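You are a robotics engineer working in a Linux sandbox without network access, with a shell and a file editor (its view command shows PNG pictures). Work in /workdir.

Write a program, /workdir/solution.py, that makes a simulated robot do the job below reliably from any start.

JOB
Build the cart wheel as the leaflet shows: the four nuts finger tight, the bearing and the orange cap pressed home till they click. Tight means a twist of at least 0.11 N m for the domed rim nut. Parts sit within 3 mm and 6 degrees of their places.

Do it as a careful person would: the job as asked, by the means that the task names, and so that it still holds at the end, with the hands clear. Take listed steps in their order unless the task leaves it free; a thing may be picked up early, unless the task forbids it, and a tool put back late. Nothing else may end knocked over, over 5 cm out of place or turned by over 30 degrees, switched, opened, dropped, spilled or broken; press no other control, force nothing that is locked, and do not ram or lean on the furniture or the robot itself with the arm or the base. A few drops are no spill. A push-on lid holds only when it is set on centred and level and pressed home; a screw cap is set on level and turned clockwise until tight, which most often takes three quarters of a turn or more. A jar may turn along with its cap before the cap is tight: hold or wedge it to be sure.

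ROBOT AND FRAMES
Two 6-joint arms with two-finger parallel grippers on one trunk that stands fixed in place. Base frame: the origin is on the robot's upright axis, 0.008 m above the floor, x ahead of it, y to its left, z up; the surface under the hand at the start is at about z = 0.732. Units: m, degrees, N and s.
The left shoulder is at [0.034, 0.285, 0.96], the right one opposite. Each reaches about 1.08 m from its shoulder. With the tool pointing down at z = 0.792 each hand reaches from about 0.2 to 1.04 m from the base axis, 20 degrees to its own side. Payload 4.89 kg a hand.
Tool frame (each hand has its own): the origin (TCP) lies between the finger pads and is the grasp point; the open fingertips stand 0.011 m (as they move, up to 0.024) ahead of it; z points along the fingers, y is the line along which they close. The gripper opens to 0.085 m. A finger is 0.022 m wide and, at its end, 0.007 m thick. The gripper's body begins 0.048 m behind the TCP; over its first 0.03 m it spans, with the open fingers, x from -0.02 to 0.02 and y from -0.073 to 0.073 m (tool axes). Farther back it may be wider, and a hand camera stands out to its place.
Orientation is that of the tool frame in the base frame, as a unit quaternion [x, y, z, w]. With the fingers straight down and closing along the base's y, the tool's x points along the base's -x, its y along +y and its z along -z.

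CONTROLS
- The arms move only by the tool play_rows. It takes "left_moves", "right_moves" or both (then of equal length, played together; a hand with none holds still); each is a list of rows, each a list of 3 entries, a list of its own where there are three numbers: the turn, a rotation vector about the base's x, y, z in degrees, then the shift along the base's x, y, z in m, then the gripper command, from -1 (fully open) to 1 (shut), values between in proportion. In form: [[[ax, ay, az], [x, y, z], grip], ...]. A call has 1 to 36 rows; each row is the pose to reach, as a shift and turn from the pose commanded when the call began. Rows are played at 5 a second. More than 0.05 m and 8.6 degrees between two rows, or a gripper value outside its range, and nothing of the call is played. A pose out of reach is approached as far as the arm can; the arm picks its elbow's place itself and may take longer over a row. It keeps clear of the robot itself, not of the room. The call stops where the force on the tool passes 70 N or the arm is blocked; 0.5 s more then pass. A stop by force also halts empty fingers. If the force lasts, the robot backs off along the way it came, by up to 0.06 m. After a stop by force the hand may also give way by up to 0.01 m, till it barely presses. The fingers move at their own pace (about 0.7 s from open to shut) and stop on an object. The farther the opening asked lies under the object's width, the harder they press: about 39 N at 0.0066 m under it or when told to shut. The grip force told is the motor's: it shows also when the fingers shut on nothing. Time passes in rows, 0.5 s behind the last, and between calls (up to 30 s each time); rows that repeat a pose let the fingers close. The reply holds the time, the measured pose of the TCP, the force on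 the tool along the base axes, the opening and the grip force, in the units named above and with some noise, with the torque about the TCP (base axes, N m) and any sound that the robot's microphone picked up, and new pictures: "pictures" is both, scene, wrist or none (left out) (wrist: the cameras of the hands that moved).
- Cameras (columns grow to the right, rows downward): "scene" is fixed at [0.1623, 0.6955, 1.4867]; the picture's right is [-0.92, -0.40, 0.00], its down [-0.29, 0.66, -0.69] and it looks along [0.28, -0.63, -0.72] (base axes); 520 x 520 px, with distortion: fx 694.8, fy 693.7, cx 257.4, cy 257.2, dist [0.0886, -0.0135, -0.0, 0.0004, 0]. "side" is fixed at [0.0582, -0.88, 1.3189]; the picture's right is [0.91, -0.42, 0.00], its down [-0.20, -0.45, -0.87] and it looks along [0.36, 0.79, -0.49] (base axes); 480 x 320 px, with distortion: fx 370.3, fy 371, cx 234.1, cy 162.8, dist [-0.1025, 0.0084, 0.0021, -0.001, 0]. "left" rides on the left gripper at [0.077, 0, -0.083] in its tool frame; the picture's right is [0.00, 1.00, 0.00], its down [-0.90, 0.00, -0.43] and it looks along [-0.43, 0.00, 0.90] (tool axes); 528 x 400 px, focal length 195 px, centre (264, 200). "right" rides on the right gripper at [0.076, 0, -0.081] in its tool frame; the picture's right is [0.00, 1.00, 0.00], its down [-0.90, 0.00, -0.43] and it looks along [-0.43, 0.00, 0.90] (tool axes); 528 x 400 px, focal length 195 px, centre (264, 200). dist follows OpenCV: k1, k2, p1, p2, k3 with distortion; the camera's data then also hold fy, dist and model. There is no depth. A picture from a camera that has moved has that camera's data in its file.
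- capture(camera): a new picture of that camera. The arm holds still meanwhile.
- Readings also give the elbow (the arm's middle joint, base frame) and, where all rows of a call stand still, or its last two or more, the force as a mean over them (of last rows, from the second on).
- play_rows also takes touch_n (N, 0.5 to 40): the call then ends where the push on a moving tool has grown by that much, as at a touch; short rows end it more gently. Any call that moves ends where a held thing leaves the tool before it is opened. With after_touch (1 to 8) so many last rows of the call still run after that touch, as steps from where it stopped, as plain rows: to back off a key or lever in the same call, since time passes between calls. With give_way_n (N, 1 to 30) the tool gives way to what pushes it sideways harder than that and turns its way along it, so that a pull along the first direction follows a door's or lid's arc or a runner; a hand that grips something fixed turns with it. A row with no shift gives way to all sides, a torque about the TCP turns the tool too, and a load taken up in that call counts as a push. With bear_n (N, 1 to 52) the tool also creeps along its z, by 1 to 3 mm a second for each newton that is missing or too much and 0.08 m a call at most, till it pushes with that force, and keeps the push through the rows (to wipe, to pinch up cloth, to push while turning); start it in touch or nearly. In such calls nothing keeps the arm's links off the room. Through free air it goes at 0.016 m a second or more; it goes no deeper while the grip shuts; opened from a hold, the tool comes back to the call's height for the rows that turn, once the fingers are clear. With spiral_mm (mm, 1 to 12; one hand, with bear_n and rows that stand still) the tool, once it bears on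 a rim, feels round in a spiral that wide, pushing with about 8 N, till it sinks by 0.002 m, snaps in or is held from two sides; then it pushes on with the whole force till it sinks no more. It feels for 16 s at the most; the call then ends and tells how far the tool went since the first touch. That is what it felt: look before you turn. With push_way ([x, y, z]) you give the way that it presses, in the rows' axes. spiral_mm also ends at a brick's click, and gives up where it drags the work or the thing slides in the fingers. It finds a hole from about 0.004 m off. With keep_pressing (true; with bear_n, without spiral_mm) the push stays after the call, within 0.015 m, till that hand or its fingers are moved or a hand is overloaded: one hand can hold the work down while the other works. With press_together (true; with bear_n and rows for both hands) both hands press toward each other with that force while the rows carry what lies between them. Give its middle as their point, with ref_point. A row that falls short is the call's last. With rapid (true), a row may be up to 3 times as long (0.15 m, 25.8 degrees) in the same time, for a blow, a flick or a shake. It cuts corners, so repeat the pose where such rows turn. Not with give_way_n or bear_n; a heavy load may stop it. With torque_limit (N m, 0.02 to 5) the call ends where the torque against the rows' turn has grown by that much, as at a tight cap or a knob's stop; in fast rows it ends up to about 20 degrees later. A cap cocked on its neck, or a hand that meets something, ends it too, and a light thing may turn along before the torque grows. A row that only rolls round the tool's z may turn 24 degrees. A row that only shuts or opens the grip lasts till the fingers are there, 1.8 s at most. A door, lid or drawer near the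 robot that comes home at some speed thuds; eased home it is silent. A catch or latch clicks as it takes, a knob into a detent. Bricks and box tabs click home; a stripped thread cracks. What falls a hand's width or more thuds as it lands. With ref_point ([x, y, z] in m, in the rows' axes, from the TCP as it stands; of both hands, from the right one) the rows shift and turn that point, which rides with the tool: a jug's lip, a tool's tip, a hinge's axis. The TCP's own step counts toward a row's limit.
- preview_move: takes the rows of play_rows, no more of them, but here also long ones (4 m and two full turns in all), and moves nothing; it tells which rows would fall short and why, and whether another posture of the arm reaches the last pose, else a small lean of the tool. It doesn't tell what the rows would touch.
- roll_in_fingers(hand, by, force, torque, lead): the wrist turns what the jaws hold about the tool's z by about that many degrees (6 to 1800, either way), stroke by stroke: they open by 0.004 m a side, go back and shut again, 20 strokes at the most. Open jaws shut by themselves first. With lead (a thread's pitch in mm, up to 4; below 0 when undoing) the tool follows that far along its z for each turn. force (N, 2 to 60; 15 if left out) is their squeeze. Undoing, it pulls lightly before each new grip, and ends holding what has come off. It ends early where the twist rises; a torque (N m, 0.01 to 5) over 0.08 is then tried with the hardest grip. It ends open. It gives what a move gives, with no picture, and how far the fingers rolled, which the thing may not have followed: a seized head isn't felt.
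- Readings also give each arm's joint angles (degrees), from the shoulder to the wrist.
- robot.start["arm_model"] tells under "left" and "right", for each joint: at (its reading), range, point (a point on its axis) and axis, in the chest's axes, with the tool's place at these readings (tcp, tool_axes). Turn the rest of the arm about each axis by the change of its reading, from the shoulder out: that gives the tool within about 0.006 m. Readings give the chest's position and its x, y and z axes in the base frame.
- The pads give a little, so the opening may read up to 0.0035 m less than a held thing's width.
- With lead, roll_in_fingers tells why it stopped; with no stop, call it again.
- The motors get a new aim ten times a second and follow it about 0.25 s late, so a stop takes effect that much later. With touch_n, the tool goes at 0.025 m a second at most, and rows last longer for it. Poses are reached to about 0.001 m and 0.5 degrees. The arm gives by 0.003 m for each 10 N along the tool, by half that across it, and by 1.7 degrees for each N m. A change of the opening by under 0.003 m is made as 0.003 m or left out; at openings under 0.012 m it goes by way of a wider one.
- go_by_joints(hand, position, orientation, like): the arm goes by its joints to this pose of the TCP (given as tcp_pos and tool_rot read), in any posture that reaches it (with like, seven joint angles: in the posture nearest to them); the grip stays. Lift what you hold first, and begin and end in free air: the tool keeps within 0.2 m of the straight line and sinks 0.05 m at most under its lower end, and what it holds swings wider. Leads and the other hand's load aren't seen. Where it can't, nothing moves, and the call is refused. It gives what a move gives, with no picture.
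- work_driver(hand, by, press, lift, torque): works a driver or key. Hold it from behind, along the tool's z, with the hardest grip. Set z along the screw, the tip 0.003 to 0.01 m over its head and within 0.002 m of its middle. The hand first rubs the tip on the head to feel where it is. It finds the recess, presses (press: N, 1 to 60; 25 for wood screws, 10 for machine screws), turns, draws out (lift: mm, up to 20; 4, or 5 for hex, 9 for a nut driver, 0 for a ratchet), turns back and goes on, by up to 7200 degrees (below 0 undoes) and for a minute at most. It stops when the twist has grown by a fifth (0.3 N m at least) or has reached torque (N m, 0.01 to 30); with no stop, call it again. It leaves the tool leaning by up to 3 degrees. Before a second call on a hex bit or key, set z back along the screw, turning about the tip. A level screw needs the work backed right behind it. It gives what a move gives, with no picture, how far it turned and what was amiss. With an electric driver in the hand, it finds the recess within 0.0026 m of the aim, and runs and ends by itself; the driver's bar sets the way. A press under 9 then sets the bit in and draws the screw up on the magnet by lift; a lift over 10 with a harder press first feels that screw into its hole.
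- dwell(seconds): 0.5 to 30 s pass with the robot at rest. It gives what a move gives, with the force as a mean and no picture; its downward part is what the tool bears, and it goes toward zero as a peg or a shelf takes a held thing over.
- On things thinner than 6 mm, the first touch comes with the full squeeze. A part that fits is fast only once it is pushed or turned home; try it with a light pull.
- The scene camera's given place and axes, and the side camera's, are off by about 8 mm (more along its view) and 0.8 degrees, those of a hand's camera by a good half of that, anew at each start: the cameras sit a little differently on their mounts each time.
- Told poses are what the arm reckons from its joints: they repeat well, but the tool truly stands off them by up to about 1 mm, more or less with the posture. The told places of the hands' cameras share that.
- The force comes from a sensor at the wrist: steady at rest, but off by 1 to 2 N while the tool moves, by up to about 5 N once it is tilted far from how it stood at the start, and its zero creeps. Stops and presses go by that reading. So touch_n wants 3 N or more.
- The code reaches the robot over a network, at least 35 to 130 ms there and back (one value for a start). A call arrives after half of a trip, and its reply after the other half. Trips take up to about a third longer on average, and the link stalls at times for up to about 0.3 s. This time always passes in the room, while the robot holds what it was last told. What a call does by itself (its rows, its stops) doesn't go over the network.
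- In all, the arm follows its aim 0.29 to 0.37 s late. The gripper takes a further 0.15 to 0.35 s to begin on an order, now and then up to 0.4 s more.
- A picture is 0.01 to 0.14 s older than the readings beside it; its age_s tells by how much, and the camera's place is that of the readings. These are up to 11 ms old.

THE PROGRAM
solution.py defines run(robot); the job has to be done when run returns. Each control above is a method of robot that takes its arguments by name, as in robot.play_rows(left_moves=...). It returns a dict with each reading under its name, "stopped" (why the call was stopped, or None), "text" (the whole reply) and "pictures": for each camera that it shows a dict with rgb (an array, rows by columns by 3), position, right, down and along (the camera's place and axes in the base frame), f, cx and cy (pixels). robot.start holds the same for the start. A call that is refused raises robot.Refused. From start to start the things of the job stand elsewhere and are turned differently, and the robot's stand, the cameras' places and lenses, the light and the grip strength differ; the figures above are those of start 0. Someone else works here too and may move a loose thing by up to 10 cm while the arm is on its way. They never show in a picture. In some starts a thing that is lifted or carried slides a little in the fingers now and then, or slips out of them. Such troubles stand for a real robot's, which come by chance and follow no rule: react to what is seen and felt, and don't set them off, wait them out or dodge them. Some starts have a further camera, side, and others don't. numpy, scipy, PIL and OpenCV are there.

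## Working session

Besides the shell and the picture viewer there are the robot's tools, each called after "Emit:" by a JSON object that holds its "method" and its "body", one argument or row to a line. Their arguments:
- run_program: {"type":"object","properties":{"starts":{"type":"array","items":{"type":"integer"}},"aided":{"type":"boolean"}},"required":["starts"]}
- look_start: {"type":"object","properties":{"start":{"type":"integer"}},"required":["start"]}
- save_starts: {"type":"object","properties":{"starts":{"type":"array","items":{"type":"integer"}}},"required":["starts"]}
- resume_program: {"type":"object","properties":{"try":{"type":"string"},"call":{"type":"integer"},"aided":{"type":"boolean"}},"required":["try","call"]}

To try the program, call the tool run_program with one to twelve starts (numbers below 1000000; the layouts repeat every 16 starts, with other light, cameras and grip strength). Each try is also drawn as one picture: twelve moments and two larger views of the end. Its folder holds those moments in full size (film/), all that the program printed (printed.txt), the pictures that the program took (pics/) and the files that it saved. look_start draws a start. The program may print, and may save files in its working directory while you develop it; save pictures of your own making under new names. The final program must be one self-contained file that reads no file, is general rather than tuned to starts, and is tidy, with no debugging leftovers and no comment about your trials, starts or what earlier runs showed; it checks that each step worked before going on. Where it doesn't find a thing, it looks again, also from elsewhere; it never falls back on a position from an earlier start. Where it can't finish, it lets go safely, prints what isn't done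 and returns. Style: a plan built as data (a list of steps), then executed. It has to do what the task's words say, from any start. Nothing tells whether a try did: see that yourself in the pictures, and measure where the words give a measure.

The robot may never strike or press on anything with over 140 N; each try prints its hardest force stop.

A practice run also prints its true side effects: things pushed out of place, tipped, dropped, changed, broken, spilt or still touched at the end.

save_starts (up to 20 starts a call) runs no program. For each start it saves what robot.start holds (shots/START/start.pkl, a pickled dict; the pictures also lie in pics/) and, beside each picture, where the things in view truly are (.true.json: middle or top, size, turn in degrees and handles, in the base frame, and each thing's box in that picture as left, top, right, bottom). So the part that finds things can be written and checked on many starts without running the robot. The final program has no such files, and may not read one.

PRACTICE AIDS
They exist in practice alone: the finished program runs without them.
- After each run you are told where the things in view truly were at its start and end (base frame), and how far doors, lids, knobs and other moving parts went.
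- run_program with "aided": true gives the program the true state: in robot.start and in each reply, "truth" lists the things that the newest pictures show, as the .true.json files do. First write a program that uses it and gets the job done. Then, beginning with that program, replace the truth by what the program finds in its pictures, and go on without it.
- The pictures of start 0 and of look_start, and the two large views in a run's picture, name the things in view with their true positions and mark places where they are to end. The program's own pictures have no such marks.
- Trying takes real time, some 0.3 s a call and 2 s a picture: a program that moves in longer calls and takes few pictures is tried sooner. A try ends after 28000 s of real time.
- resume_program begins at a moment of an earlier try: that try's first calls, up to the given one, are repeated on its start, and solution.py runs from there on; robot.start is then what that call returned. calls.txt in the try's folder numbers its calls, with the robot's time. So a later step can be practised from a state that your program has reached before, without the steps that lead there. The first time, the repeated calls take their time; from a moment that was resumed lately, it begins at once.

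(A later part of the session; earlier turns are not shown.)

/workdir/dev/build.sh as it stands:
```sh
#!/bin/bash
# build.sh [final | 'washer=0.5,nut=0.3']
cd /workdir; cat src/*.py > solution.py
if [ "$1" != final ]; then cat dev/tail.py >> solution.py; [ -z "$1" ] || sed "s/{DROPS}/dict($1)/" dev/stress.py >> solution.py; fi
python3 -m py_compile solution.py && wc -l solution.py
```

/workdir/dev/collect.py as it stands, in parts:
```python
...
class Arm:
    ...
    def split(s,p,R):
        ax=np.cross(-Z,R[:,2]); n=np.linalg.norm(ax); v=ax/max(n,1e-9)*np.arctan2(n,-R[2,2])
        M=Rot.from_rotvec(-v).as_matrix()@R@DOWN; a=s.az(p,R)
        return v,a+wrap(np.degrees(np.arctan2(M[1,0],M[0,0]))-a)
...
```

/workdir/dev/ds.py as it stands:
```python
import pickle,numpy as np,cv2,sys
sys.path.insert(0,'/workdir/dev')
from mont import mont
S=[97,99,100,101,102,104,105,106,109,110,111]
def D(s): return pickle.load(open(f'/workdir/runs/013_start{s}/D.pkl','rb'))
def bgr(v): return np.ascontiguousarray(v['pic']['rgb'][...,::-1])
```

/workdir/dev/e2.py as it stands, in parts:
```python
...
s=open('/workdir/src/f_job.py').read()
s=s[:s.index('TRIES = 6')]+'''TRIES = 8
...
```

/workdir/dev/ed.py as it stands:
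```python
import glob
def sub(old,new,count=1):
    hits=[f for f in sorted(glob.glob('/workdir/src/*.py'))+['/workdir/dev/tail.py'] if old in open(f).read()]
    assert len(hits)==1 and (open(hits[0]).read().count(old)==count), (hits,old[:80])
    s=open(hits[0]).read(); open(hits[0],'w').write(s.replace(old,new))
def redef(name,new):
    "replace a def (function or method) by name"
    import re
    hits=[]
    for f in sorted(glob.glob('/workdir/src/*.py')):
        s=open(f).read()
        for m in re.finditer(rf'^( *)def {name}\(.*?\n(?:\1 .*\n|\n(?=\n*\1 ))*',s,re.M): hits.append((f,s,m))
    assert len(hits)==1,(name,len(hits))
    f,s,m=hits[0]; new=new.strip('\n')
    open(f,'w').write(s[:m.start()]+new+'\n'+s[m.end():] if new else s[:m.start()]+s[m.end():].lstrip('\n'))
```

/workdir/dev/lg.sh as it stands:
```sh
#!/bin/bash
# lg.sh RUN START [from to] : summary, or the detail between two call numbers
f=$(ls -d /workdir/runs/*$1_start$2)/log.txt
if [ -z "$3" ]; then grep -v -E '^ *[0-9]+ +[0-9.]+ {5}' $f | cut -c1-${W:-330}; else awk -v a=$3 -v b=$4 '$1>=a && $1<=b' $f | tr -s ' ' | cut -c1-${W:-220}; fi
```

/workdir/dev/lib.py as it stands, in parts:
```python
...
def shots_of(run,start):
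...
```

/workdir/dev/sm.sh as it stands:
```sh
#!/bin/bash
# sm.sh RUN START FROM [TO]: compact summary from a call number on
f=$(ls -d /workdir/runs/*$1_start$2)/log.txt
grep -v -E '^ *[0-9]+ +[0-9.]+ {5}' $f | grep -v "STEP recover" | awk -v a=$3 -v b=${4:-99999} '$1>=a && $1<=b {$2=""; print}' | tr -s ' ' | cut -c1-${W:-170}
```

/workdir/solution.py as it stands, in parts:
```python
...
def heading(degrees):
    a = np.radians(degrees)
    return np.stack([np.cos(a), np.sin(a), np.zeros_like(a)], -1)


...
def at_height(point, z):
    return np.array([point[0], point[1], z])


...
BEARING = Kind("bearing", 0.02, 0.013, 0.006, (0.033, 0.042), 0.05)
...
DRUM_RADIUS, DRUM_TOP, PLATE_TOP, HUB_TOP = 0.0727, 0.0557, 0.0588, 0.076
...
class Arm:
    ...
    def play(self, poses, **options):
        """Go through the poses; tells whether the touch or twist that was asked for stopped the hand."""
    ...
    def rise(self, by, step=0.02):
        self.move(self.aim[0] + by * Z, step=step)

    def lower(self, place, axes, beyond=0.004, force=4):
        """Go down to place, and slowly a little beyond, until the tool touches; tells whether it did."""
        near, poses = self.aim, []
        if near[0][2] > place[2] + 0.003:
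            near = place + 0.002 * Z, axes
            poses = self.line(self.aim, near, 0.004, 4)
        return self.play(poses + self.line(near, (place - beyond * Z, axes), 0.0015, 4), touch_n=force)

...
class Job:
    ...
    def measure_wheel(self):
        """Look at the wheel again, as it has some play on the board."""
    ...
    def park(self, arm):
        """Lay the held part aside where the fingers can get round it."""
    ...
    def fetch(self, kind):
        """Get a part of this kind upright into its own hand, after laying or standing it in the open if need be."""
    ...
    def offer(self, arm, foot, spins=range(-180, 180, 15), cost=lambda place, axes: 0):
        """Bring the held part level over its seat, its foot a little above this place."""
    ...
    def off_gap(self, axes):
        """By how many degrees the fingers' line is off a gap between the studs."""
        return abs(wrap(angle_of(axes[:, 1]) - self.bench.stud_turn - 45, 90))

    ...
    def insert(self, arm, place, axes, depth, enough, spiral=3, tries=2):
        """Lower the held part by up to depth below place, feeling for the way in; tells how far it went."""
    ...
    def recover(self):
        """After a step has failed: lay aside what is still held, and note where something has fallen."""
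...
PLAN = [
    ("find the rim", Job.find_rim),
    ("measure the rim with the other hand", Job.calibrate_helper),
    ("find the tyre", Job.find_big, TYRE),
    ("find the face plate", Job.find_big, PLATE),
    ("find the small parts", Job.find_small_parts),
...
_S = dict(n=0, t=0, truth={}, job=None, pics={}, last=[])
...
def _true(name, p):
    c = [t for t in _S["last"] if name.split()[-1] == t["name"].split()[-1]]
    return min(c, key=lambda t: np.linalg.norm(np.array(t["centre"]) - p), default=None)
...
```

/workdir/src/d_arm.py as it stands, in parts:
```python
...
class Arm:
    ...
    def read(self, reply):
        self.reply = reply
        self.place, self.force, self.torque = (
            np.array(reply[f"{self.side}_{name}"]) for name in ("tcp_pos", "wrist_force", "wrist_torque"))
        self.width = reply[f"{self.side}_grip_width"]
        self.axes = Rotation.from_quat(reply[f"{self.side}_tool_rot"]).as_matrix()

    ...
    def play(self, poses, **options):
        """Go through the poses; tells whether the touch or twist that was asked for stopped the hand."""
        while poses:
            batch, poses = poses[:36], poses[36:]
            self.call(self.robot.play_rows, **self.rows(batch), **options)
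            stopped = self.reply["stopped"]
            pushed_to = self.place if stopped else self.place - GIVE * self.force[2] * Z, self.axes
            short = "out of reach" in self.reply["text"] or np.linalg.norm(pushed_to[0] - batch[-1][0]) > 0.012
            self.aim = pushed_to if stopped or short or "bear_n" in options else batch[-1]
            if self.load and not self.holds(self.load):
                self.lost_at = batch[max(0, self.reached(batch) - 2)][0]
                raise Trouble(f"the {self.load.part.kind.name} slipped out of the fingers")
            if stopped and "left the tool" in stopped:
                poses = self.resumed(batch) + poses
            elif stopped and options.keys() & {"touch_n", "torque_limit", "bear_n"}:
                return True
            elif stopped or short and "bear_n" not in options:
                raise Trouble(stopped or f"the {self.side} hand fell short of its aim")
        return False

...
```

```bash
cd /workdir/dev && python3 - <<'E'
from ed import *
sub('''            short = "out of reach" in self.reply["text"] or np.linalg.norm(pushed_to[0] - batch[-1][0]) > 0.012
''','''            amiss = 0 if batch[-1] is self.aim else np.linalg.norm(pushed_to[0] - batch[-1][0])
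            short = amiss > 0.012 or "out of reach" in self.reply["text"]
''')
E
./build.sh tyre=1,washer=0.25,nut=0.3,within=0.135
```

```text
1725 solution.py
```

Emit:
{"method": "run_program", "body": {
  "starts": [162,163,164,165],
  "aided": true
}}

```text
start 162: the program ran to its end; ended at 3358 s after 1857 calls; force stops 0; side effects: none; picture: runs/050_start162/film.png
truly, at the start (base frame, m): flat-free tyre middle [0.452, 0.233, 0.787], turned 84.0 degrees; rim face plate middle [0.604, -0.318, 0.768], turned -69.0 degrees; bearing spacer tube middle [0.578, -0.518, 0.77], turned -68.0 degrees; rim washer middle [0.406, 0.028, 0.771], turned -89.0 degrees; rim washer middle [0.407, -0.034, 0.771], turned -89.0 degrees; rim washer middle [0.409, -0.096, 0.771], turned -89.0 degrees; rim washer middle [0.41, -0.158, 0.771], turned -89.0 degrees; wheel bearing middle [0.673, -0.562, 0.755], turned 57.0 degrees; hub dust cap middle [0.432, -0.404, 0.767], turned 1.0 degrees; domed rim nut middle [0.411, -0.216, 0.767], turned 147.0 degrees; domed rim nut middle [0.44, -0.485, 0.767], turned -9.0 degrees; domed rim nut middle [0.414, -0.261, 0.767], turned -142.0 degrees; domed rim nut middle [0.39, -0.474, 0.767], turned 96.0 degrees; wheel rim middle [0.536, -0.074, 0.799], turned -89.0 degrees; cart wheel kit board middle [0.536, -0.074, 0.765], turned -89.0 degrees; cart wheel leaflet middle [0.867, 0.062, 0.881], turned -100.0 degrees
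truly, at the end (base frame, m): flat-free tyre middle [0.537, -0.074, 0.79], turned 13.0 degrees; rim face plate middle [0.537, -0.074, 0.824], turned -89.0 degrees; bearing spacer tube middle [0.537, -0.073, 0.804], turned -33.0 degrees; rim washer middle [0.408, 0.029, 0.771], turned -79.0 degrees; rim washer middle [0.394, 0.026, 0.769], turned -94.0 degrees; rim washer middle [0.573, -0.034, 0.821], turned -93.0 degrees; rim washer middle [0.497, -0.037, 0.821], turned -164.0 degrees; wheel bearing middle [0.537, -0.074, 0.832], turned 86.0 degrees; hub dust cap middle [0.537, -0.074, 0.837], turned 17.0 degrees; domed rim nut middle [0.574, -0.034, 0.83], turned -144.0 degrees; domed rim nut middle [0.576, -0.111, 0.828], turned -37.0 degrees; domed rim nut middle [0.499, -0.113, 0.828], turned -151.0 degrees; domed rim nut middle [0.497, -0.036, 0.83], turned -56.0 degrees
The wheel is built.
119:washer slipped out of fingers; 178:tyre slipped out of fingers; 385:no washer is to be seen; 453:no washer is to be seen; 525:no washer is to be seen; 609:no washer is to be seen; 707:no washer is to be seen; 833:no washer is to be seen; 897:no washer is to be seen; 969:no washer is to be seen; 1053:no washer is to be seen; 1137:no washer is to be seen; 1233:no washer is to be seen; 1347:no washer is to be seen; 1381:nut slipped out of fingers; 1458:fingers met something on their way; 1583:nut slipped out of fingers; 1729:nut does not find its stud;

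start 163: the program ran to its end; ended at 1525 s after 863 calls; force stops 0; side effects: none; picture: runs/050_start163/film.png
truly, at the start (base frame, m): flat-free tyre middle [0.718, 0.361, 0.783], turned -125.0 degrees; rim face plate middle [0.843, -0.207, 0.763], turned -64.0 degrees; bearing spacer tube middle [0.896, -0.357, 0.777], turned 171.0 degrees; rim washer middle [0.619, 0.123, 0.766], turned -84.0 degrees; rim washer middle [0.625, 0.061, 0.766], turned -84.0 degrees; rim washer middle [0.632, 0.0, 0.766], turned -84.0 degrees; rim washer middle [0.638, -0.062, 0.766], turned -84.0 degrees; wheel bearing middle [0.926, -0.442, 0.751], turned -141.0 degrees; hub dust cap middle [0.719, -0.486, 0.75], turned 11.0 degrees; domed rim nut middle [0.589, -0.112, 0.751], turned -145.0 degrees; domed rim nut middle [0.858, -0.439, 0.751], turned -41.0 degrees; domed rim nut middle [0.699, -0.089, 0.763], turned -173.0 degrees; domed rim nut middle [0.674, -0.368, 0.763], turned -83.0 degrees; wheel rim middle [0.757, 0.031, 0.794], turned -84.0 degrees; cart wheel kit board middle [0.757, 0.031, 0.76], turned -84.0 degrees
truly, at the end (base frame, m): flat-free tyre middle [0.756, 0.031, 0.785], turned 152.0 degrees; rim face plate middle [0.757, 0.031, 0.819], turned -85.0 degrees; bearing spacer tube middle [0.756, 0.031, 0.799], turned -145.0 degrees; rim washer middle [0.723, -0.011, 0.816], turned 125.0 degrees; rim washer middle [0.715, 0.065, 0.816], turned -93.0 degrees; rim washer middle [0.791, 0.073, 0.816], turned -92.0 degrees; rim washer middle [0.799, -0.004, 0.816], turned -145.0 degrees; wheel bearing middle [0.757, 0.031, 0.828], turned -137.0 degrees; hub dust cap middle [0.757, 0.031, 0.833], turned 26.0 degrees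; domed rim nut middle [0.722, -0.011, 0.826], turned 107.0 degrees; domed rim nut middle [0.798, -0.003, 0.826], turned 89.0 degrees; domed rim nut middle [0.791, 0.073, 0.826], turned -4.0 degrees; domed rim nut middle [0.715, 0.066, 0.826], turned -6.0 degrees
The wheel is built.
167:tyre slipped out of fingers; 286:washer slipped out of fingers; 416:washer does not come upright into ; 751:nut slipped out of fingers;

start 164: the program ran to its end; ended at 1482 s after 858 calls; force stops 0; side effects: none; picture: runs/050_start164/film.png
truly, at the start (base frame, m): flat-free tyre middle [0.553, 0.12, 0.788], turned 71.0 degrees; rim face plate middle [0.5, -0.388, 0.768], turned -77.0 degrees; bearing spacer tube middle [0.519, -0.607, 0.76], turned -4.0 degrees; rim washer middle [0.354, -0.018, 0.771], turned -97.0 degrees; rim washer middle [0.346, -0.079, 0.771], turned -97.0 degrees; rim washer middle [0.339, -0.141, 0.771], turned -97.0 degrees; rim washer middle [0.331, -0.202, 0.771], turned -97.0 degrees; wheel bearing middle [0.394, -0.568, 0.763], turned 93.0 degrees; hub dust cap middle [0.266, -0.49, 0.767], turned -130.0 degrees; domed rim nut middle [0.308, -0.261, 0.768], turned 87.0 degrees; domed rim nut middle [0.506, -0.536, 0.768], turned 126.0 degrees; domed rim nut middle [0.358, -0.247, 0.768], turned 100.0 degrees; domed rim nut middle [0.346, -0.415, 0.768], turned -137.0 degrees; wheel rim middle [0.468, -0.137, 0.799], turned -97.0 degrees; cart wheel kit board middle [0.468, -0.137, 0.765], turned -97.0 degrees; cart wheel leaflet middle [0.792, -0.233, 0.882], turned -101.0 degrees
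truly, at the end (base frame, m): flat-free tyre middle [0.468, -0.137, 0.791], turned -53.0 degrees; rim face plate middle [0.468, -0.138, 0.824], turned -97.0 degrees; bearing spacer tube middle [0.468, -0.138, 0.805], turned 2.0 degrees; rim washer middle [0.426, -0.171, 0.821], turned 149.0 degrees; rim washer middle [0.435, -0.094, 0.821], turned -105.0 degrees; rim washer middle [0.511, -0.104, 0.821], turned -106.0 degrees; rim washer middle [0.502, -0.18, 0.821], turned -157.0 degrees; wheel bearing middle [0.468, -0.138, 0.833], turned 64.0 degrees; hub dust cap middle [0.468, -0.138, 0.838], turned -176.0 degrees; domed rim nut middle [0.426, -0.171, 0.831], turned -139.0 degrees; domed rim nut middle [0.502, -0.18, 0.831], turned -19.0 degrees; domed rim nut middle [0.511, -0.104, 0.831], turned 49.0 degrees; domed rim nut middle [0.435, -0.095, 0.831], turned -7.0 degrees
The wheel is built.
168:tyre slipped out of fingers; 210:tyre is not down on rim; 291:washer slipped out of fingers; 468:nut slipped out of fingers; 646:nut slipped out of fingers; 802:right hand fell short of its aim;

start 165: the program ran to its end; ended at 1922 s after 910 calls; force stops 0; side effects: none; picture: runs/050_start165/film.png
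truly, at the start (base frame, m): flat-free tyre middle [0.453, 0.375, 0.773], turned 133.0 degrees; rim face plate middle [0.503, -0.206, 0.754], turned -72.0 degrees; bearing spacer tube middle [0.33, -0.264, 0.768], turned -105.0 degrees; rim washer middle [0.327, 0.151, 0.757], turned -92.0 degrees; rim washer middle [0.325, 0.089, 0.757], turned -92.0 degrees; rim washer middle [0.322, 0.027, 0.757], turned -92.0 degrees; rim washer middle [0.32, -0.035, 0.757], turned -92.0 degrees; wheel bearing middle [0.564, -0.386, 0.753], turned 156.0 degrees; hub dust cap middle [0.468, -0.458, 0.741], turned -4.0 degrees; domed rim nut middle [0.372, -0.108, 0.753], turned 156.0 degrees; domed rim nut middle [0.383, -0.431, 0.741], turned -46.0 degrees; domed rim nut middle [0.279, 0.121, 0.741], turned -170.0 degrees; domed rim nut middle [0.33, -0.203, 0.753], turned -107.0 degrees; cart wheel leaflet middle [0.799, -0.021, 0.868], turned -108.0 degrees; wheel rim middle [0.451, 0.041, 0.785], turned -92.0 degrees; cart wheel kit board middle [0.451, 0.041, 0.751], turned -92.0 degrees
truly, at the end (base frame, m): flat-free tyre middle [0.45, 0.031, 0.776], turned 39.0 degrees; rim face plate middle [0.451, 0.032, 0.81], turned -93.0 degrees; bearing spacer tube middle [0.451, 0.032, 0.79], turned -91.0 degrees; rim washer middle [0.415, 0.071, 0.807], turned -78.0 degrees; rim washer middle [0.491, 0.068, 0.807], turned -176.0 degrees; rim washer middle [0.411, -0.005, 0.807], turned -101.0 degrees; rim washer middle [0.488, -0.009, 0.807], turned -153.0 degrees; wheel bearing middle [0.369, 0.225, 0.753], turned 42.0 degrees; hub dust cap middle [0.533, -0.142, 0.753], turned -138.0 degrees; domed rim nut middle [0.491, 0.068, 0.816], turned 5.0 degrees; domed rim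 nut middle [0.487, -0.008, 0.816], turned -1.0 degrees; domed rim nut middle [0.411, -0.005, 0.816], turned 68.0 degrees; domed rim nut middle [0.414, 0.071, 0.816], turned 10.0 degrees
The wheel is built.
148:tyre slipped out of fingers; 618:bearing does not sit square in its; 619:bearing slipped out of fingers; 662:bearing does not sit square in its; 695:bearing does not sit square in its; 728:bearing does not sit square in its; 752:bearing does not go into its seat; 772:cap does not go into its seat; 804:cap did not click home; 812:cap does not sit square in its sea; 854:cap does not go into its seat; 878:cap does not go into its seat; 902:cap does not go into its seat;
```

```bash
cd /workdir && dev/sm.sh 050 165 140 640 | grep -E "measure|STEP|TROUB|feel_h|insert" | cut -c1-110 | tr '\n' ';' ; echo; W=210 dev/lg.sh 050 165 578 622 | grep -v PIC
```

```text
148 TROUBLE fit_tyre the tyre slipped out of the fingers;148 STEP fit_tyre;182 insert 22.8 of 20.0;188 feel_height 54.8;190 feel_height 55.0;190 STEP fit_plate;194 measure_studs [450.5 40.6 747.2] 42.3 err [-0.5 -0.4 0.2] -0.7;207 insert 20.1 of 20.3;209 STEP measure_studs;213 measure_studs [451. 40.6 747.2] 42.7 err [-0. -0.4 0.2] -0.3;213 STEP fit_washer 0;226 insert 9.2 of 4.2;234 feel_height 60.8;234 STEP fit_washer 1;247 insert 9.4 of 4.2;255 feel_height 60.9;255 STEP fit_washer 2;268 insert 7.0 of 4.2;276 feel_height 60.7;276 STEP fit_washer 3;289 insert 7.4 of 4.2;297 feel_height 60.7;297 STEP measure_studs;301 measure_studs [450.9 40.9 747.2] 42.6 err [-0.1 -0.1 0.2] -0.4;301 STEP fit_nut 0;330 insert 3.3 of 7.0;366 feel_height 77.3;366 STEP fit_nut 2;411 insert 3.2 of 7.0;447 feel_height 77.3;447 STEP fit_nut 1;476 insert 3.3 of 7.0;512 feel_height 77.6;512 STEP fit_nut 3;541 insert 3.4 of 7.0;577 feel_height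 77.4;577 STEP measure_wheel;581 STEP fit_tube;594 insert 30.3 of 30.0;596 STEP fit_bearing;609 insert 5.3 of 6.0;613 feel_height 84.1;618 TROUBLE fit_bearing the bearing does not sit square in its seat;618 STEP fit_bearing;619 TROUBLE fit_bearing the bearing slipped out of the fingers;619 STEP fit_bearing;
 581 1096.1 STEP fit_tube
 581 1096.1 survey 
 585 1102.7 inspect <tube [-107. -310. 0.] lean=0 s=0.93 err=[0.3 0.1 0.2] dyaw=105 tilt=0>
 586 1102.7 choose_grasp rough=False lean=0 roll=-20 open=32
 587 1105.3 play<glide r 5 [-107.7 -309.3 80. ] F [-1. 0. 1.] Tz=0.0 w=31.9/0 
 588 1107.9 play<lower r 8 [-107.1 -310.1 54.8] F [-1. -0. 2.] Tz=0.01 w=31.9/0 
 589 1109.7 play<grip r 1 [-107. -310.1 55. ] F [-0. 1. 1.] Tz=0.0 w=22.1/40 
 590 1111.0 play<move r 3 [-107.1 -310.1 63.2] F [-1. 0. 0.] Tz=-0.01 w=22.1/41 
 590 1111.0 take True 22.1
 592 1114.8 play<glide r 15 [ 0.4 -0.5 138.7] F [-0. -0. 1.] Tz=0.02 w=22.1/41 held[0. 0.4 0.7] tilt=0 
 593 1117.0 play<lower r 7 [ -0.1 -0.3 125.9] F [-0. 0. 1.] Tz=0.0 w=22.1/40 held[-0.9 -0. 0.9] tilt=0 
 594 1119.9 play<lower r 11 [ 0.3 -0.1 99.9] F [-0. 0. 1.] Tz=0.01 w=22.1/41 held[-0.5 -0.2 0.9] tilt=0 the force on the tool changed by as much 
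 594 1119.9 insert 30.3 of 30.0
 595 1121.2 play<grip r 1 [ 0.3 -0.2 99.9] F [-0. -0. 1.] Tz=0.0 w=31.9/0 
 596 1122.3 play<move r 2 [ 0.2 0. 125. ] F [-1. 0. 0.] Tz=-0.03 w=31.9/0 
 596 1122.3 STEP fit_bearing
 596 1122.3 survey 
 600 1129.4 inspect <bearing [ 132. -421. 0.] lean=0 s=0.95 err=[-0.3 0.6 0.2] dyaw=-156 tilt=0>
 601 1129.4 choose_grasp rough=False lean=0 roll=-34 open=50
 602 1132.5 play<glide r 7 [ 131.6 -421. 49.5] F [-1. -0. 1.] Tz=0.01 w=49.9/0 
 603 1134.6 play<lower r 7 [ 132.5 -421.7 28.5] F [-1. -0. 2.] Tz=0.0 w=49.9/0 
 604 1136.7 play<grip r 1 [ 132.5 -421.7 28.6] F [-1. 0. 2.] Tz=0.0 w=39.1/41 
 605 1138.0 play<move r 3 [ 132.5 -421.9 37.6] F [-1. -0. 0.] Tz=-0.01 w=39.1/40 
 605 1138.0 take True 39.1
 607 1142.5 play<glide r 18 [ 0.6 -1.6 113.1] F [-0. 0. 1.] Tz=-0.01 w=39.1/41 held[-0.1 -0.1 0.2] tilt=0 
 608 1144.6 play<lower r 7 [ -0.1 -0.7 102.1] F [-0. 0. 0.] Tz=-0.01 w=39.1/40 held[0. 0.5 0.2] tilt=1 the force on the tool changed by as much 
 609 1150.5 play<feel_round r 4 [ 0.1 -1.5 99.3] F [-1. -2. 2.] Tz=0.02 w=38.9/40 held[0.9 0.6 0.3] tilt=9 the right tool went since the first touch: [0.0001, -0.0004, -0.0022] it sank and bears again, or is he
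 609 1150.5 insert 5.3 of 6.0
 610 1152.0 play<grip r 1 [ 0.1 -1.5 99.3] F [ 0. -0. 1.] Tz=0.0 w=49.6/0 
 611 1153.2 play<move r 2 [ 0.1 -1.7 123.8] F [-1. 0. 1.] Tz=-0.01 w=49.6/0 
 612 1155.3 play<glide r 7 [ 0.1 0.3 120.3] F [-1. 0. 1.] Tz=-0.01 w=0.0/33 
 613 1157.1 play<lower r 11 [ 0.2 0. 108.3] F [-1. 0. 1.] Tz=-0.01 w=0.0/32 the force on the tool changed by as much 
 613 1157.1 feel_height 84.1
 614 1157.1 choose_grasp rough=False lean=0 roll=-37 open=50
 615 1159.7 play<glide r 6 [ -0.1 -0.3 120.9] F [-1. -0. 1.] Tz=-0.02 w=49.6/0 
 616 1161.8 play<lower r 7 [-0. -0.2 99.6] F [-1. -0. 1.] Tz=-0.01 w=49.6/0 
 617 1163.8 play<grip r 1 [ 0.9 -1.6 100.4] F [-0. -3. 3.] Tz=0.11 w=38.4/40 
 618 1165.2 play<move r 3 [ 0.8 -1.6 100.8] F [ 3. 1. -16.] Tz=0.11 w=38.4/41 
 618 1165.2 take True 38.4
 618 1165.2 TROUBLE fit_bearing the bearing does not sit square in its seat
 618 1165.2 STEP fit_bearing
 619 1166.0 play<move r 5 [ 0.4 -0.3 114. ] F [-1. -1. 2.] Tz=-0.01 w=0.0/31 held[ -0.1 -10. 15. ] tilt=10 the held thing left the tool; the comman 
 619 1166.0 TROUBLE fit_bearing the bearing slipped out of the fingers
 619 1166.0 STEP fit_bearing
 620 1167.5 play<grip r 1 [ 0.4 -0.2 114.2] F [-0. -0. 1.] Tz=-0.02 w=49.9/0 
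 621 1168.7 play<move r 2 [ 0.6 -0.1 134.1] F [-0. -0. 1.] Tz=-0.01 w=49.9/0 
```

```bash
cd /workdir && W=170 dev/lg.sh 050 165 622 700 | grep -v "PIC\|survey\|play<move" | cut -d' ' -f2,4- | cut -c1-150; cd dev; cat > t3.py <<'E'
from lib import *
G=shots_of('050',165)
for k in sorted(G):
    if k>570 and k<730:
        t=[t for t in G[k][3] if t['name']=='wheel rim']
        if t: print(k,(G[k][4][0]-np.array(t[0]['centre']))[:2]*1e3,end='; ')
E
python3 t3.py
```

```text
625 inspect <bearing [ 0. -8. 71.] lean=12 s=0.94 err=[-0.5 1.7 5.2] dyaw=-109 tilt=10>
629 inspect <bearing [ 0. -8. 71.] lean=12 s=0.95 err=[-0.6 1.8 5. ] dyaw=-109 tilt=10>
630 choose_grasp rough=True lean=10 roll=-1 open=50
631 play<glide r 8 [ 9. -9.4 125.6] F [-0. -1. 1.] Tz=0.01 w=49.9/0 
632 play<lower r 8 [ 8.3 -9.6 100.5] F [-1. -0. 2.] Tz=0.01 w=49.9/0 
633 play<grip r 1 [ 8.3 -9.6 100.7] F [-1. -1. 1.] Tz=0.0 w=39.1/41 
634 take True 39.1
636 play<glide r 14 [ 94. -172. 41.8] F [-1. 1. 1.] Tz=0.0 w=39.1/40 held[ 0. -0.5 -0.2] tilt=2 
637 play<lower r 10 [ 94.2 -171.2 29.7] F [-0. 0. 1.] Tz=-0.01 w=39.1/40 held[-0.2 -0.1 -0.3] tilt=2 the force on the tool changed by as much 
638 play<grip r 1 [ 94.2 -171.2 29.7] F [-0. 0. 1.] Tz=-0.01 w=50.8/0 
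643 inspect <bearing [ 90. -180. 0.] lean=0 s=0.97 err=[ 0.4 -0.4 0.2] dyaw=-138 tilt=0>
644 choose_grasp rough=False lean=0 roll=14 open=50
645 play<glide r 9 [ 90.5 -179.6 49.2] F [-1. 0. 1.] Tz=0.01 w=50.8/0 
646 play<lower r 7 [ 90.7 -180.5 28.6] F [-1. 0. 1.] Tz=-0.01 w=50.8/0 
647 play<grip r 1 [ 90.9 -180.3 28.7] F [-1. 0. 1.] Tz=-0.01 w=38.9/40 
648 take True 38.9
650 play<glide r 14 [ 0.5 -0.7 112.8] F [-1. 0. 1.] Tz=-0.01 w=38.9/41 held[1.2 0.5 0.9] tilt=0 
651 play<lower r 7 [ 0. 0.3 104.8] F [-1. 0. 1.] Tz=0.0 w=38.9/41 held[ 0.8 -0.5 -0.1] tilt=0 the force on the tool changed by as much 
652 play<feel_round r 4 [ 2.6 0.1 102.8] F [-1. 2. 6.] Tz=-0.04 w=38.4/41 held[ 1.4 -0.3 -1.1] tilt=0 the right tool went since the first touch: [0.00
653 play<feel_round r 4 [ 5.1 0.4 101. ] F [-1. 2. 4.] Tz=-0.02 w=38.4/41 held[ 0.9 0.5 -2.9] tilt=0 the right tool went since the first touch: [0.002
653 insert 3.6 of 6.0
654 play<grip r 1 [ 5.2 -0.4 99.3] F [-1. -0. 1.] Tz=0.0 w=50.4/0 
656 play<glide r 4 [ 0.9 -0.5 120. ] F [-1. -0. 1.] Tz=-0.02 w=0.0/30 
657 play<lower r 11 [ 0.4 -0.7 112.7] F [-0. 0. 2.] Tz=0.0 w=0.0/31 the force on the tool changed by as much 
657 feel_height 88.5
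658 choose_grasp rough=False lean=0 roll=-67 open=50
659 play<glide r 7 [ -0.2 0.5 125.1] F [-1. -0. 1.] Tz=-0.02 w=50.4/0 
660 play<lower r 7 [ 0.2 -0.4 104.3] F [-1. 0. 2.] Tz=0.01 w=50.4/0 
661 play<grip r 1 [ 0.3 -0.3 104.4] F [-1. -0. 2.] Tz=0.0 w=38.4/41 
662 take True 38.4
662 TROUBLE fit_bearing the bearing does not sit square in its seat
662 STEP fit_bearing
665 play<glide r 13 [-90.1 179.6 40.9] F [-1. -0. 2.] Tz=-0.01 w=38.4/41 held[-2.9 0.6 -0.1] tilt=5 
666 play<lower r 10 [-89.1 180.1 30. ] F [ 0. -0. 2.] Tz=0.0 w=38.4/41 held[-3. 1.1 0. ] tilt=6 the force on the tool changed by as much 
667 play<grip r 1 [-89.2 180.1 30. ] F [0. 0. 2.] Tz=0.0 w=49.2/0 
672 inspect 
676 inspect <bearing [-86. 181. 0.] lean=0 s=0.95 err=[-0. -0.5 0.2] dyaw=-136 tilt=0>
677 choose_grasp rough=False lean=0 roll=-8 open=50
678 play<glide r 7 [-86.7 180.7 49.8] F [-1. 0. 1.] Tz=0.0 w=49.2/0 
679 play<lower r 7 [-85.7 180.8 28.3] F [-1. -0. 2.] Tz=0.0 w=49.2/0 
680 play<grip r 1 [-85.6 180.7 28.5] F [ 0. -0. 1.] Tz=0.0 w=40.0/41 
681 take True 40.0
683 play<glide r 14 [ 0.7 0.1 112.3] F [-1. -1. 1.] Tz=-0.02 w=40.0/40 held[-0.1 -0.3 -0.6] tilt=0 
684 play<lower r 7 [ 0.5 0.2 104.1] F [-1. 0. 2.] Tz=-0.01 w=40.0/40 held[-0.3 -0.4 -0.8] tilt=0 the force on the tool changed by as much 
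685 play<feel_round r 4 [ 3.6 0.3 102.1] F [-2. 1. 5.] Tz=0.0 w=39.6/41 held[-0.2 -0.3 -1.8] tilt=0 the right tool went since the first touch: [0.0027
686 play<feel_round r 4 [ 6.1 0.9 100. ] F [-2. 2. 7.] Tz=-0.01 w=39.6/40 held[ 0.3 0.1 -3.9] tilt=0 the right tool went since the first touch: [0.002
686 insert 4.6 of 6.0
687 play<grip r 1 [ 6.2 0.8 100. ] F [-1. 0. 1.] Tz=-0.01 w=50.4/0 
689 play<glide r 4 [ 0.9 -1.6 122. ] F [-1. 1. 2.] Tz=-0.02 w=0.0/33 
690 play<lower r 11 [ 0.7 0. 112.8] F [-1. -1. 8.] Tz=0.04 w=0.0/32 the force on the tool changed by as much 
690 feel_height 88.6
691 choose_grasp rough=False lean=0 roll=-22 open=50
692 play<glide r 6 [ -0.6 0.2 124.9] F [-1. 1. 2.] Tz=-0.03 w=50.4/0 
693 play<lower r 7 [ -0.4 -0.5 104.4] F [-0. -0. 2.] Tz=0.0 w=50.4/0 
694 play<grip r 1 [ -0.4 -0.5 104.4] F [-0. -0. 2.] Tz=0.01 w=38.9/40 
695 take True 38.9
695 TROUBLE fit_bearing the bearing does not sit square in its seat
695 STEP fit_bearing
698 play<glide r 13 [ 89.2 180.1 40.5] F [-0. 0. 1.] Tz=0.0 w=38.9/40 held[-5.3 0.2 0.5] tilt=0 
699 play<lower r 10 [ 89.1 179.5 28.4] F [-1. 0. 2.] Tz=-0.01 w=38.9/40 held[-5.1 -0.2 -0.5] tilt=0 the force on the tool changed by as much 
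700 play<grip r 1 [ 89.1 179.5 28.4] F [-1. 1. 2.] Tz=-0.01 w=49.6/0 
579 [-0.1 -0.1]; 580 [-0.1 -0.1]; 581 [-0.1 -0.1]; 583 [-0.2  0.1]; 584 [-0.2  0.1]; 585 [-0.2  0.1]; 623 [-0.2  9.1]; 624 [-0.2  9.1]; 625 [-0.2  9.1]; 627 [-0.2  9.1]; 628 [-0.2  9.1]; 629 [-0.2  9.1]; 641 [-0.2  9.1]; 642 [-0.2  9.1]; 643 [-0.2  9.1]; 670 [-0.2  9.1]; 671 [-0.2  9.1]; 672 [-0.2  9.1]; 674 [-0.2  9.1]; 675 [-0.2  9.1]; 676 [-0.2  9.1]; 703 [-0.2  9.1]; 704 [-0.2  9.1]; 705 [-0.2  9.1]; 707 [-0.2  9.1]; 708 [-0.2  9.1]; 709 [-0.2  9.1]; 
```

```bash
cd /workdir && python3 - <<'E'
import glob,re
# how bearing / cap / tube insertions went in all logged runs
import collections
for kind in ('tube','bearing','cap'):
    out=[]
    for f in sorted(glob.glob('runs/0[2-5]*/log.txt')):
        L=open(f).read().split('\n'); on=False; seq=[]
        for l in L:
            if 'STEP' in l:
                if on: break
                on=('fit_'+kind) in l; continue
            if on:
                if 'feel_round' in l:
                    m=re.search(r'tilt=(\d+)',l); seq.append('S'+(m.group(1) if m else ''))
                m=re.search(r'  insert (\S+) of',l)
                if m: seq.append(m.group(1))
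                m=re.search(r'  feel_height (\S+)',l)
                if m: seq.append('h'+m.group(1))
        if seq: out.append((f.split('/')[1],seq))
    print(kind,len(out),'with spiral:',[(a.replace('_start','/'),' '.join(s)) for a,s in out if any(x[0]=='S' for x in s)])
    print('  plain', collections.Counter(round(float(s[0])) for a,s in out if s[0][0] not in 'Sh'))
E
```

```text
tube 36 with spiral: [('038/131', 'S1 29.9'), ('038/133', 'S1 29.9'), ('038/135', 'S0 29.6'), ('038/137', 'S1 29.7'), ('046/2070', 'S2 29.7'), ('050/162', 'S1 29.9')]
  plain Counter({30: 29, 27: 1})
bearing 37 with spiral: [('032/129', 'S1 7.0 h78.8'), ('038/131', 'S1 6.7 h79.1'), ('038/133', 'S1 6.6 h78.9'), ('038/134', 'S1 6.7 h78.8'), ('038/135', 'S1 6.2 h79.2'), ('038/137', 'S1 6.5 h78.8'), ('038/138', 'S1 6.3 h79.0'), ('039/136', 'S1 6.6 h79.0'), ('039/141', 'S8 6.4 h84.2'), ('039/142', 'S4 6.9 h78.9'), ('046/154', 'S0 6.2 h78.8'), ('046/2070', 'S1 6.3 h79.1'), ('047/156', 'S2 7.2 h78.9'), ('047/157', 'S5 7.3 h78.8'), ('047/2070', 'S2 7.5 h78.7'), ('048/2070', 'S1 6.6 h78.8'), ('048/2086', 'S1 6.4 h79.0'), ('050/162', 'S1 7.2 h79.0'), ('050/163', 'S1 6.8 h79.0'), ('050/164', 'S1 7.6 h79.1'), ('050/165', 'S9 5.3 h84.1')]
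  plain Counter({7: 8, 3: 3, 6: 3, 8: 1, 4: 1})
cap 34 with spiral: [('037/128', 'S0 3.6 h83.8'), ('037/131', 'S13 S13 0.7'), ('038/133', 'S0 3.7 h83.8'), ('038/137', 'S0 4.1 h83.8'), ('039/141', 'S0 4.0 h83.7'), ('039/142', 'S1 4.0 h83.7'), ('050/165', 'S0 S0 -0.2')]
  plain Counter({4: 20, 3: 6, 7: 1})
```

```bash
cd /workdir && cat > dev/exp_bearing.py <<'E'

def _tilt(arm):
    t = _true("bearing", arm.place); return t["tilt"] if t else -1
def _trial(job, k, rng, out):
    arm, bench = job.fitter, job.bench
    job.measure_wheel()
    job.fetch(BEARING)
    off = heading(rng.uniform(0, 360)) * rng.uniform(0.0005, 0.0012)
    place, axes = job.offer(arm, bench.centre + off + HUB_TOP * Z, cost=lambda place, axes: job.off_gap(axes))
    d = lambda: (place[2] - arm.place[2]) * 1e3
    job.insert(arm, place, axes, 0.006, 0, tries=0)
    rec = [f"{d():.1f}/{_tilt(arm)}"]
    how = "ABCD"[k % 4]
    for _ in range(2):
        if d() < 4.5:
            if how == "A": arm.play([arm.aim] * 4, bear_n=6, spiral_mm=3)
            if how == "B": arm.play([arm.aim] * 4, bear_n=3, spiral_mm=2)
            if how == "D": arm.play([arm.aim] * 4, bear_n=2, spiral_mm=2)
            if how == "C":
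                p0 = arm.place - 0.0012 * Z
                arm.play([(p0 + 0.0012 * np.sin(np.pi * i / 24) * heading(45. * i), axes) for i in range(25)])
                arm.lower(at_height(p0, place[2] - 0.006), axes, 0.003, force=3)
            rec.append(f"{d():.1f}/{_tilt(arm)}")
    if d() >= 4.5 and len(rec) > 1:
        arm.lower(at_height(arm.place, place[2] - 0.006), axes, 0.003, force=3); rec.append(f"L{d():.1f}/{_tilt(arm)}")
    print(_S["n"], how, *rec, file=out)
    arm.rise(0.012, step=0.002)
    job.park(arm)
def _exp(job):
    rng = np.random.default_rng(1); out = open("exp.txt", "w", buffering=1)
    for k in range(40):
        try:
            job.recover(); _trial(job, k, rng, out)
        except Trouble as t: print(_S["n"], "T", t, file=out)
Job._exp = _exp
PLAN[9:] = [("t", Job.fit_tube), ("e", Job._exp)]
E
dev/build.sh; cat dev/exp_bearing.py >> solution.py
```

```text
1699 solution.py
```

Emit:
{"method": "run_program", "body": {
  "starts": [165,141,157],
  "aided": true
}}

```text
start 165: the program ran to its end; ended at 2164 s after 1171 calls; force stops 0; side effects: none; picture: runs/051_start165/film.png
truly, at the start (base frame, m): flat-free tyre middle [0.453, 0.375, 0.773], turned 133.0 degrees; rim face plate middle [0.503, -0.206, 0.754], turned -72.0 degrees; bearing spacer tube middle [0.33, -0.264, 0.768], turned -105.0 degrees; rim washer middle [0.327, 0.151, 0.757], turned -92.0 degrees; rim washer middle [0.325, 0.089, 0.757], turned -92.0 degrees; rim washer middle [0.322, 0.027, 0.757], turned -92.0 degrees; rim washer middle [0.32, -0.035, 0.757], turned -92.0 degrees; wheel bearing middle [0.564, -0.386, 0.753], turned 156.0 degrees; hub dust cap middle [0.468, -0.458, 0.741], turned -4.0 degrees; domed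 rim nut middle [0.372, -0.108, 0.753], turned 156.0 degrees; domed rim nut middle [0.383, -0.431, 0.741], turned -46.0 degrees; domed rim nut middle [0.279, 0.121, 0.741], turned -170.0 degrees; domed rim nut middle [0.33, -0.203, 0.753], turned -107.0 degrees; cart wheel leaflet middle [0.799, -0.021, 0.868], turned -108.0 degrees; wheel rim middle [0.451, 0.041, 0.785], turned -92.0 degrees; cart wheel kit board middle [0.451, 0.041, 0.751], turned -92.0 degrees
truly, at the end (base frame, m): flat-free tyre middle [0.451, 0.041, 0.776], turned 43.0 degrees; rim face plate middle [0.451, 0.041, 0.81], turned -92.0 degrees; bearing spacer tube middle [0.451, 0.042, 0.79], turned -110.0 degrees; rim washer middle [0.327, 0.151, 0.757], turned -92.0 degrees; rim washer middle [0.328, 0.151, 0.759], turned -115.0 degrees; rim washer middle [0.32, -0.035, 0.759], turned -115.0 degrees; rim washer middle [0.32, -0.035, 0.757], turned -92.0 degrees; wheel bearing middle [0.548, 0.217, 0.753], turned 150.0 degrees; hub dust cap middle [0.468, -0.458, 0.741], turned -4.0 degrees; domed rim nut middle [0.372, -0.108, 0.753], turned 156.0 degrees; domed rim nut middle [0.383, -0.431, 0.741], turned -46.0 degrees; domed rim nut middle [0.279, 0.121, 0.741], turned -170.0 degrees; domed rim nut middle [0.33, -0.203, 0.753], turned -107.0 degrees; wheel rim middle [0.451, 0.041, 0.785], turned -92.0 degrees; cart wheel kit board middle [0.451, 0.041, 0.751], turned -92.0 degrees; cart wheel leaflet middle [0.799, -0.021, 0.868], turned -108.0 degrees
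The wheel is built.
157:tyre is not down on rim;

start 141: the program ran to its end; ended at 2163 s after 1186 calls; force stops 0; side effects: none; picture: runs/051_start141/film.png
truly, at the start (base frame, m): flat-free tyre middle [0.51, 0.383, 0.781], turned 122.0 degrees; rim face plate middle [0.694, -0.138, 0.762], turned 99.0 degrees; bearing spacer tube middle [0.473, -0.247, 0.776], turned 159.0 degrees; rim washer middle [0.455, 0.174, 0.765], turned -83.0 degrees; rim washer middle [0.462, 0.113, 0.765], turned -83.0 degrees; rim washer middle [0.469, 0.051, 0.765], turned -83.0 degrees; rim washer middle [0.476, -0.01, 0.765], turned -83.0 degrees; wheel bearing middle [0.78, -0.304, 0.762], turned -9.0 degrees; hub dust cap middle [0.681, -0.407, 0.749], turned -40.0 degrees; domed rim nut middle [0.466, -0.288, 0.75], turned 139.0 degrees; domed rim nut middle [0.595, -0.406, 0.75], turned -53.0 degrees; domed rim nut middle [0.495, -0.066, 0.762], turned -64.0 degrees; domed rim nut middle [0.548, -0.249, 0.762], turned -102.0 degrees; wheel rim middle [0.594, 0.085, 0.793], turned -83.0 degrees; cart wheel kit board middle [0.594, 0.085, 0.759], turned -83.0 degrees
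truly, at the end (base frame, m): flat-free tyre middle [0.594, 0.085, 0.784], turned 32.0 degrees; rim face plate middle [0.593, 0.085, 0.818], turned 96.0 degrees; bearing spacer tube middle [0.594, 0.085, 0.798], turned -180.0 degrees; rim washer middle [0.455, 0.175, 0.765], turned -84.0 degrees; rim washer middle [0.455, 0.174, 0.767], turned -106.0 degrees; rim washer middle [0.476, -0.01, 0.767], turned -106.0 degrees; rim washer middle [0.476, -0.01, 0.765], turned -83.0 degrees; wheel bearing middle [0.484, 0.253, 0.762], turned 0.0 degrees; hub dust cap middle [0.681, -0.407, 0.749], turned -40.0 degrees; domed rim nut middle [0.466, -0.288, 0.75], turned 139.0 degrees; domed rim nut middle [0.595, -0.406, 0.75], turned -53.0 degrees; domed rim nut middle [0.495, -0.066, 0.762], turned -64.0 degrees; domed rim nut middle [0.548, -0.248, 0.762], turned -102.0 degrees; wheel rim middle [0.594, 0.085, 0.793], turned -84.0 degrees; cart wheel kit board middle [0.594, 0.085, 0.759], turned -83.0 degrees; kingpin cap middle [0.538, 0.224, 0.397], turned -83.0 degrees
The wheel is built.

start 157: the program ran to its end; ended at 2274 s after 1188 calls; force stops 0; side effects: none; picture: runs/051_start157/film.png
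truly, at the start (base frame, m): flat-free tyre middle [0.51, 0.383, 0.771], turned 122.0 degrees; rim face plate middle [0.694, -0.138, 0.752], turned 99.0 degrees; bearing spacer tube middle [0.473, -0.247, 0.766], turned 159.0 degrees; rim washer middle [0.455, 0.174, 0.755], turned -83.0 degrees; rim washer middle [0.462, 0.113, 0.755], turned -83.0 degrees; rim washer middle [0.469, 0.051, 0.755], turned -83.0 degrees; rim washer middle [0.476, -0.01, 0.755], turned -83.0 degrees; wheel bearing middle [0.78, -0.304, 0.751], turned -9.0 degrees; hub dust cap middle [0.681, -0.407, 0.739], turned -40.0 degrees; domed rim nut middle [0.466, -0.288, 0.739], turned 139.0 degrees; domed rim nut middle [0.595, -0.406, 0.739], turned -53.0 degrees; domed rim nut middle [0.495, -0.066, 0.751], turned -64.0 degrees; domed rim nut middle [0.548, -0.249, 0.751], turned -102.0 degrees; wheel rim middle [0.594, 0.085, 0.783], turned -83.0 degrees; cart wheel kit board middle [0.594, 0.085, 0.749], turned -83.0 degrees; cart wheel leaflet middle [0.91, 0.062, 0.866], turned -81.0 degrees
truly, at the end (base frame, m): flat-free tyre middle [0.594, 0.085, 0.774], turned 33.0 degrees; rim face plate middle [0.594, 0.086, 0.808], turned 100.0 degrees; bearing spacer tube middle [0.594, 0.085, 0.788], turned 114.0 degrees; rim washer middle [0.455, 0.175, 0.755], turned -83.0 degrees; rim washer middle [0.456, 0.175, 0.757], turned -106.0 degrees; rim washer middle [0.476, -0.01, 0.757], turned -106.0 degrees; wheel bearing middle [0.485, 0.253, 0.751], turned 1.0 degrees; hub dust cap middle [0.681, -0.407, 0.739], turned -40.0 degrees; domed rim nut middle [0.466, -0.288, 0.739], turned 139.0 degrees; domed rim nut middle [0.595, -0.406, 0.739], turned -53.0 degrees; domed rim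 nut middle [0.495, -0.066, 0.751], turned -64.0 degrees; domed rim nut middle [0.548, -0.248, 0.751], turned -102.0 degrees; wheel rim middle [0.594, 0.086, 0.783], turned -80.0 degrees; cart wheel kit board middle [0.594, 0.085, 0.749], turned -83.0 degrees; kingpin cap middle [0.531, 0.279, 0.387], turned -83.0 degrees; kingpin cap middle [0.538, 0.224, 0.387], turned -83.0 degrees
The wheel is built.
```

```bash
cd /workdir && for h in A B C D T; do echo "== $h"; for r in runs/051*; do grep " $h " $r/exp.txt | cut -d' ' -f3- | tr '\n' ';'; echo; done; done
```

```text
== A
6.8/1;2.2/0 7.6/0 L7.6/1;0.3/1 5.4/12 L5.4/12;2.6/0 7.5/4 L7.5/4;7.7/0;7.6/0;1.4/0 7.8/0 L7.7/0;0.3/0 5.3/8 L5.3/8;1.7/1 7.1/2 L7.1/2;0.5/2 6.5/6 L6.5/6;
2.6/0 7.3/2 L7.0/1;6.9/0;1.8/0 6.5/0 L6.5/0;1.7/0 6.4/1 L6.4/0;6.6/0;2.7/0 6.5/1 L6.5/0;1.2/0 6.3/1 L6.3/0;0.1/0 6.6/1 L6.6/1;0.8/0 6.6/1 L6.6/1;2.1/0 6.5/1 L6.5/1;
2.3/0 6.9/1 L6.9/1;0.9/0 7.1/4 L7.1/4;1.7/0 7.2/1 L7.2/1;1.8/0 6.4/0 L6.6/0;1.5/1 7.6/1 L7.5/1;6.4/0;1.2/1 6.5/1 L6.5/1;-0.1/1 6.6/3 L6.5/3;1.2/1 6.4/1 L6.4/1;0.7/0 6.6/0 L6.5/0;
== B
0.5/0 6.7/1 L6.7/1;7.5/0;1.9/1 7.7/1 L7.7/1;2.0/1 7.4/0 L7.4/0;2.6/0 7.9/2 L7.7/1;2.4/0 7.6/0 L7.6/0;2.7/0 7.7/0 L7.7/1;2.6/0 7.4/0 L7.4/0;1.5/0 7.3/0 L7.3/0;6.7/0;
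1.9/0 7.0/1 L7.0/1;2.0/1 6.8/1 L6.8/1;1.5/0 6.7/0 L6.7/0;2.6/0 6.4/1 L6.5/0;3.7/0 6.5/0 L6.6/0;6.6/1;6.4/1;0.7/0 6.6/0 L6.6/0;0.9/0 6.6/1 L6.6/1;6.5/0;
0.1/0 7.4/0 L7.4/0;2.0/0 7.3/0 L7.4/0;7.0/0;2.4/1 7.1/5 L7.0/4;2.1/0 6.6/1 L6.6/0;2.5/1 7.0/1 L7.2/1;-0.3/1 7.4/4 L7.4/4;2.0/1 6.5/1 L6.5/1;3.2/0 6.8/0 L6.7/0;6.6/1;
== C
1.5/0 3.5/1 4.5/0 L4.7/0;1.7/0 2.2/1 6.2/0 L6.3/0;1.8/1 4.9/0 L7.0/1;0.7/0 1.7/1 2.3/1;1.5/0 2.3/0 3.7/1;1.7/1 5.7/1 L5.6/1;0.3/1 1.3/2 1.8/2;1.1/0 4.3/0 5.6/0 L5.8/0;2.4/0 5.9/1 L6.0/1;1.6/1 2.0/1 4.7/1 L4.2/1;
0.8/0 1.1/0 1.4/1;1.0/0 2.1/1 2.7/2;2.3/0 6.4/0 L6.3/0;1.2/0 2.2/0 4.3/0;0.4/0 1.7/0 1.9/1;1.7/1 2.1/1 5.0/1 L5.7/1;0.5/0 1.2/0 1.6/0;1.0/0 2.3/1 5.2/0 L5.3/0;0.9/0 1.5/0 2.1/0;1.9/0 4.4/0 6.2/0 L6.3/0;
1.9/0 6.8/0 L6.9/0;2.3/1 4.3/1 6.6/1 L6.6/1;2.8/1 6.9/0 L6.9/0;2.0/1 2.3/0 2.5/0;2.2/1 2.7/2 3.1/2;2.2/0 2.5/0 5.8/0 L6.1/0;0.8/0 1.7/1 1.7/1;7.2/0;2.3/1 4.3/0 6.1/1 L6.4/1;1.4/0 2.5/0 2.4/0;
== D
2.2/0 7.0/0 L7.3/0;1.7/0 7.5/0 L7.5/0;1.3/0 6.6/1 L6.6/1;6.1/0;2.8/0 7.6/0 L7.6/0;2.9/0 6.6/0 L6.7/0;0.4/0 7.6/1 L7.6/1;1.5/0 7.4/0 L7.4/0;2.5/0 7.5/0 L7.5/0;1.0/0 7.5/1 L7.5/1;
2.5/0 7.0/0 L7.1/0;1.9/0 6.6/1 L6.6/0;2.0/0 6.7/0 L6.7/0;6.7/0;2.4/1 6.4/0 L6.5/0;2.1/0 6.4/1 L6.6/1;1.4/0 6.5/0 L6.5/0;2.6/0 6.5/0 L6.5/0;1.0/1 7.7/1 L7.7/1;0.4/1 7.4/3 L7.4/3;
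1.0/1 7.3/0 L7.2/0;7.0/0;2.7/1 6.8/1 L6.8/1;6.7/1;6.7/1;1.0/1 7.4/3 L7.4/2;1.5/0 6.6/0 L6.6/0;1.7/0 6.6/0 L6.6/0;6.5/1;0.9/1 6.6/1 L6.6/1;
== T
```

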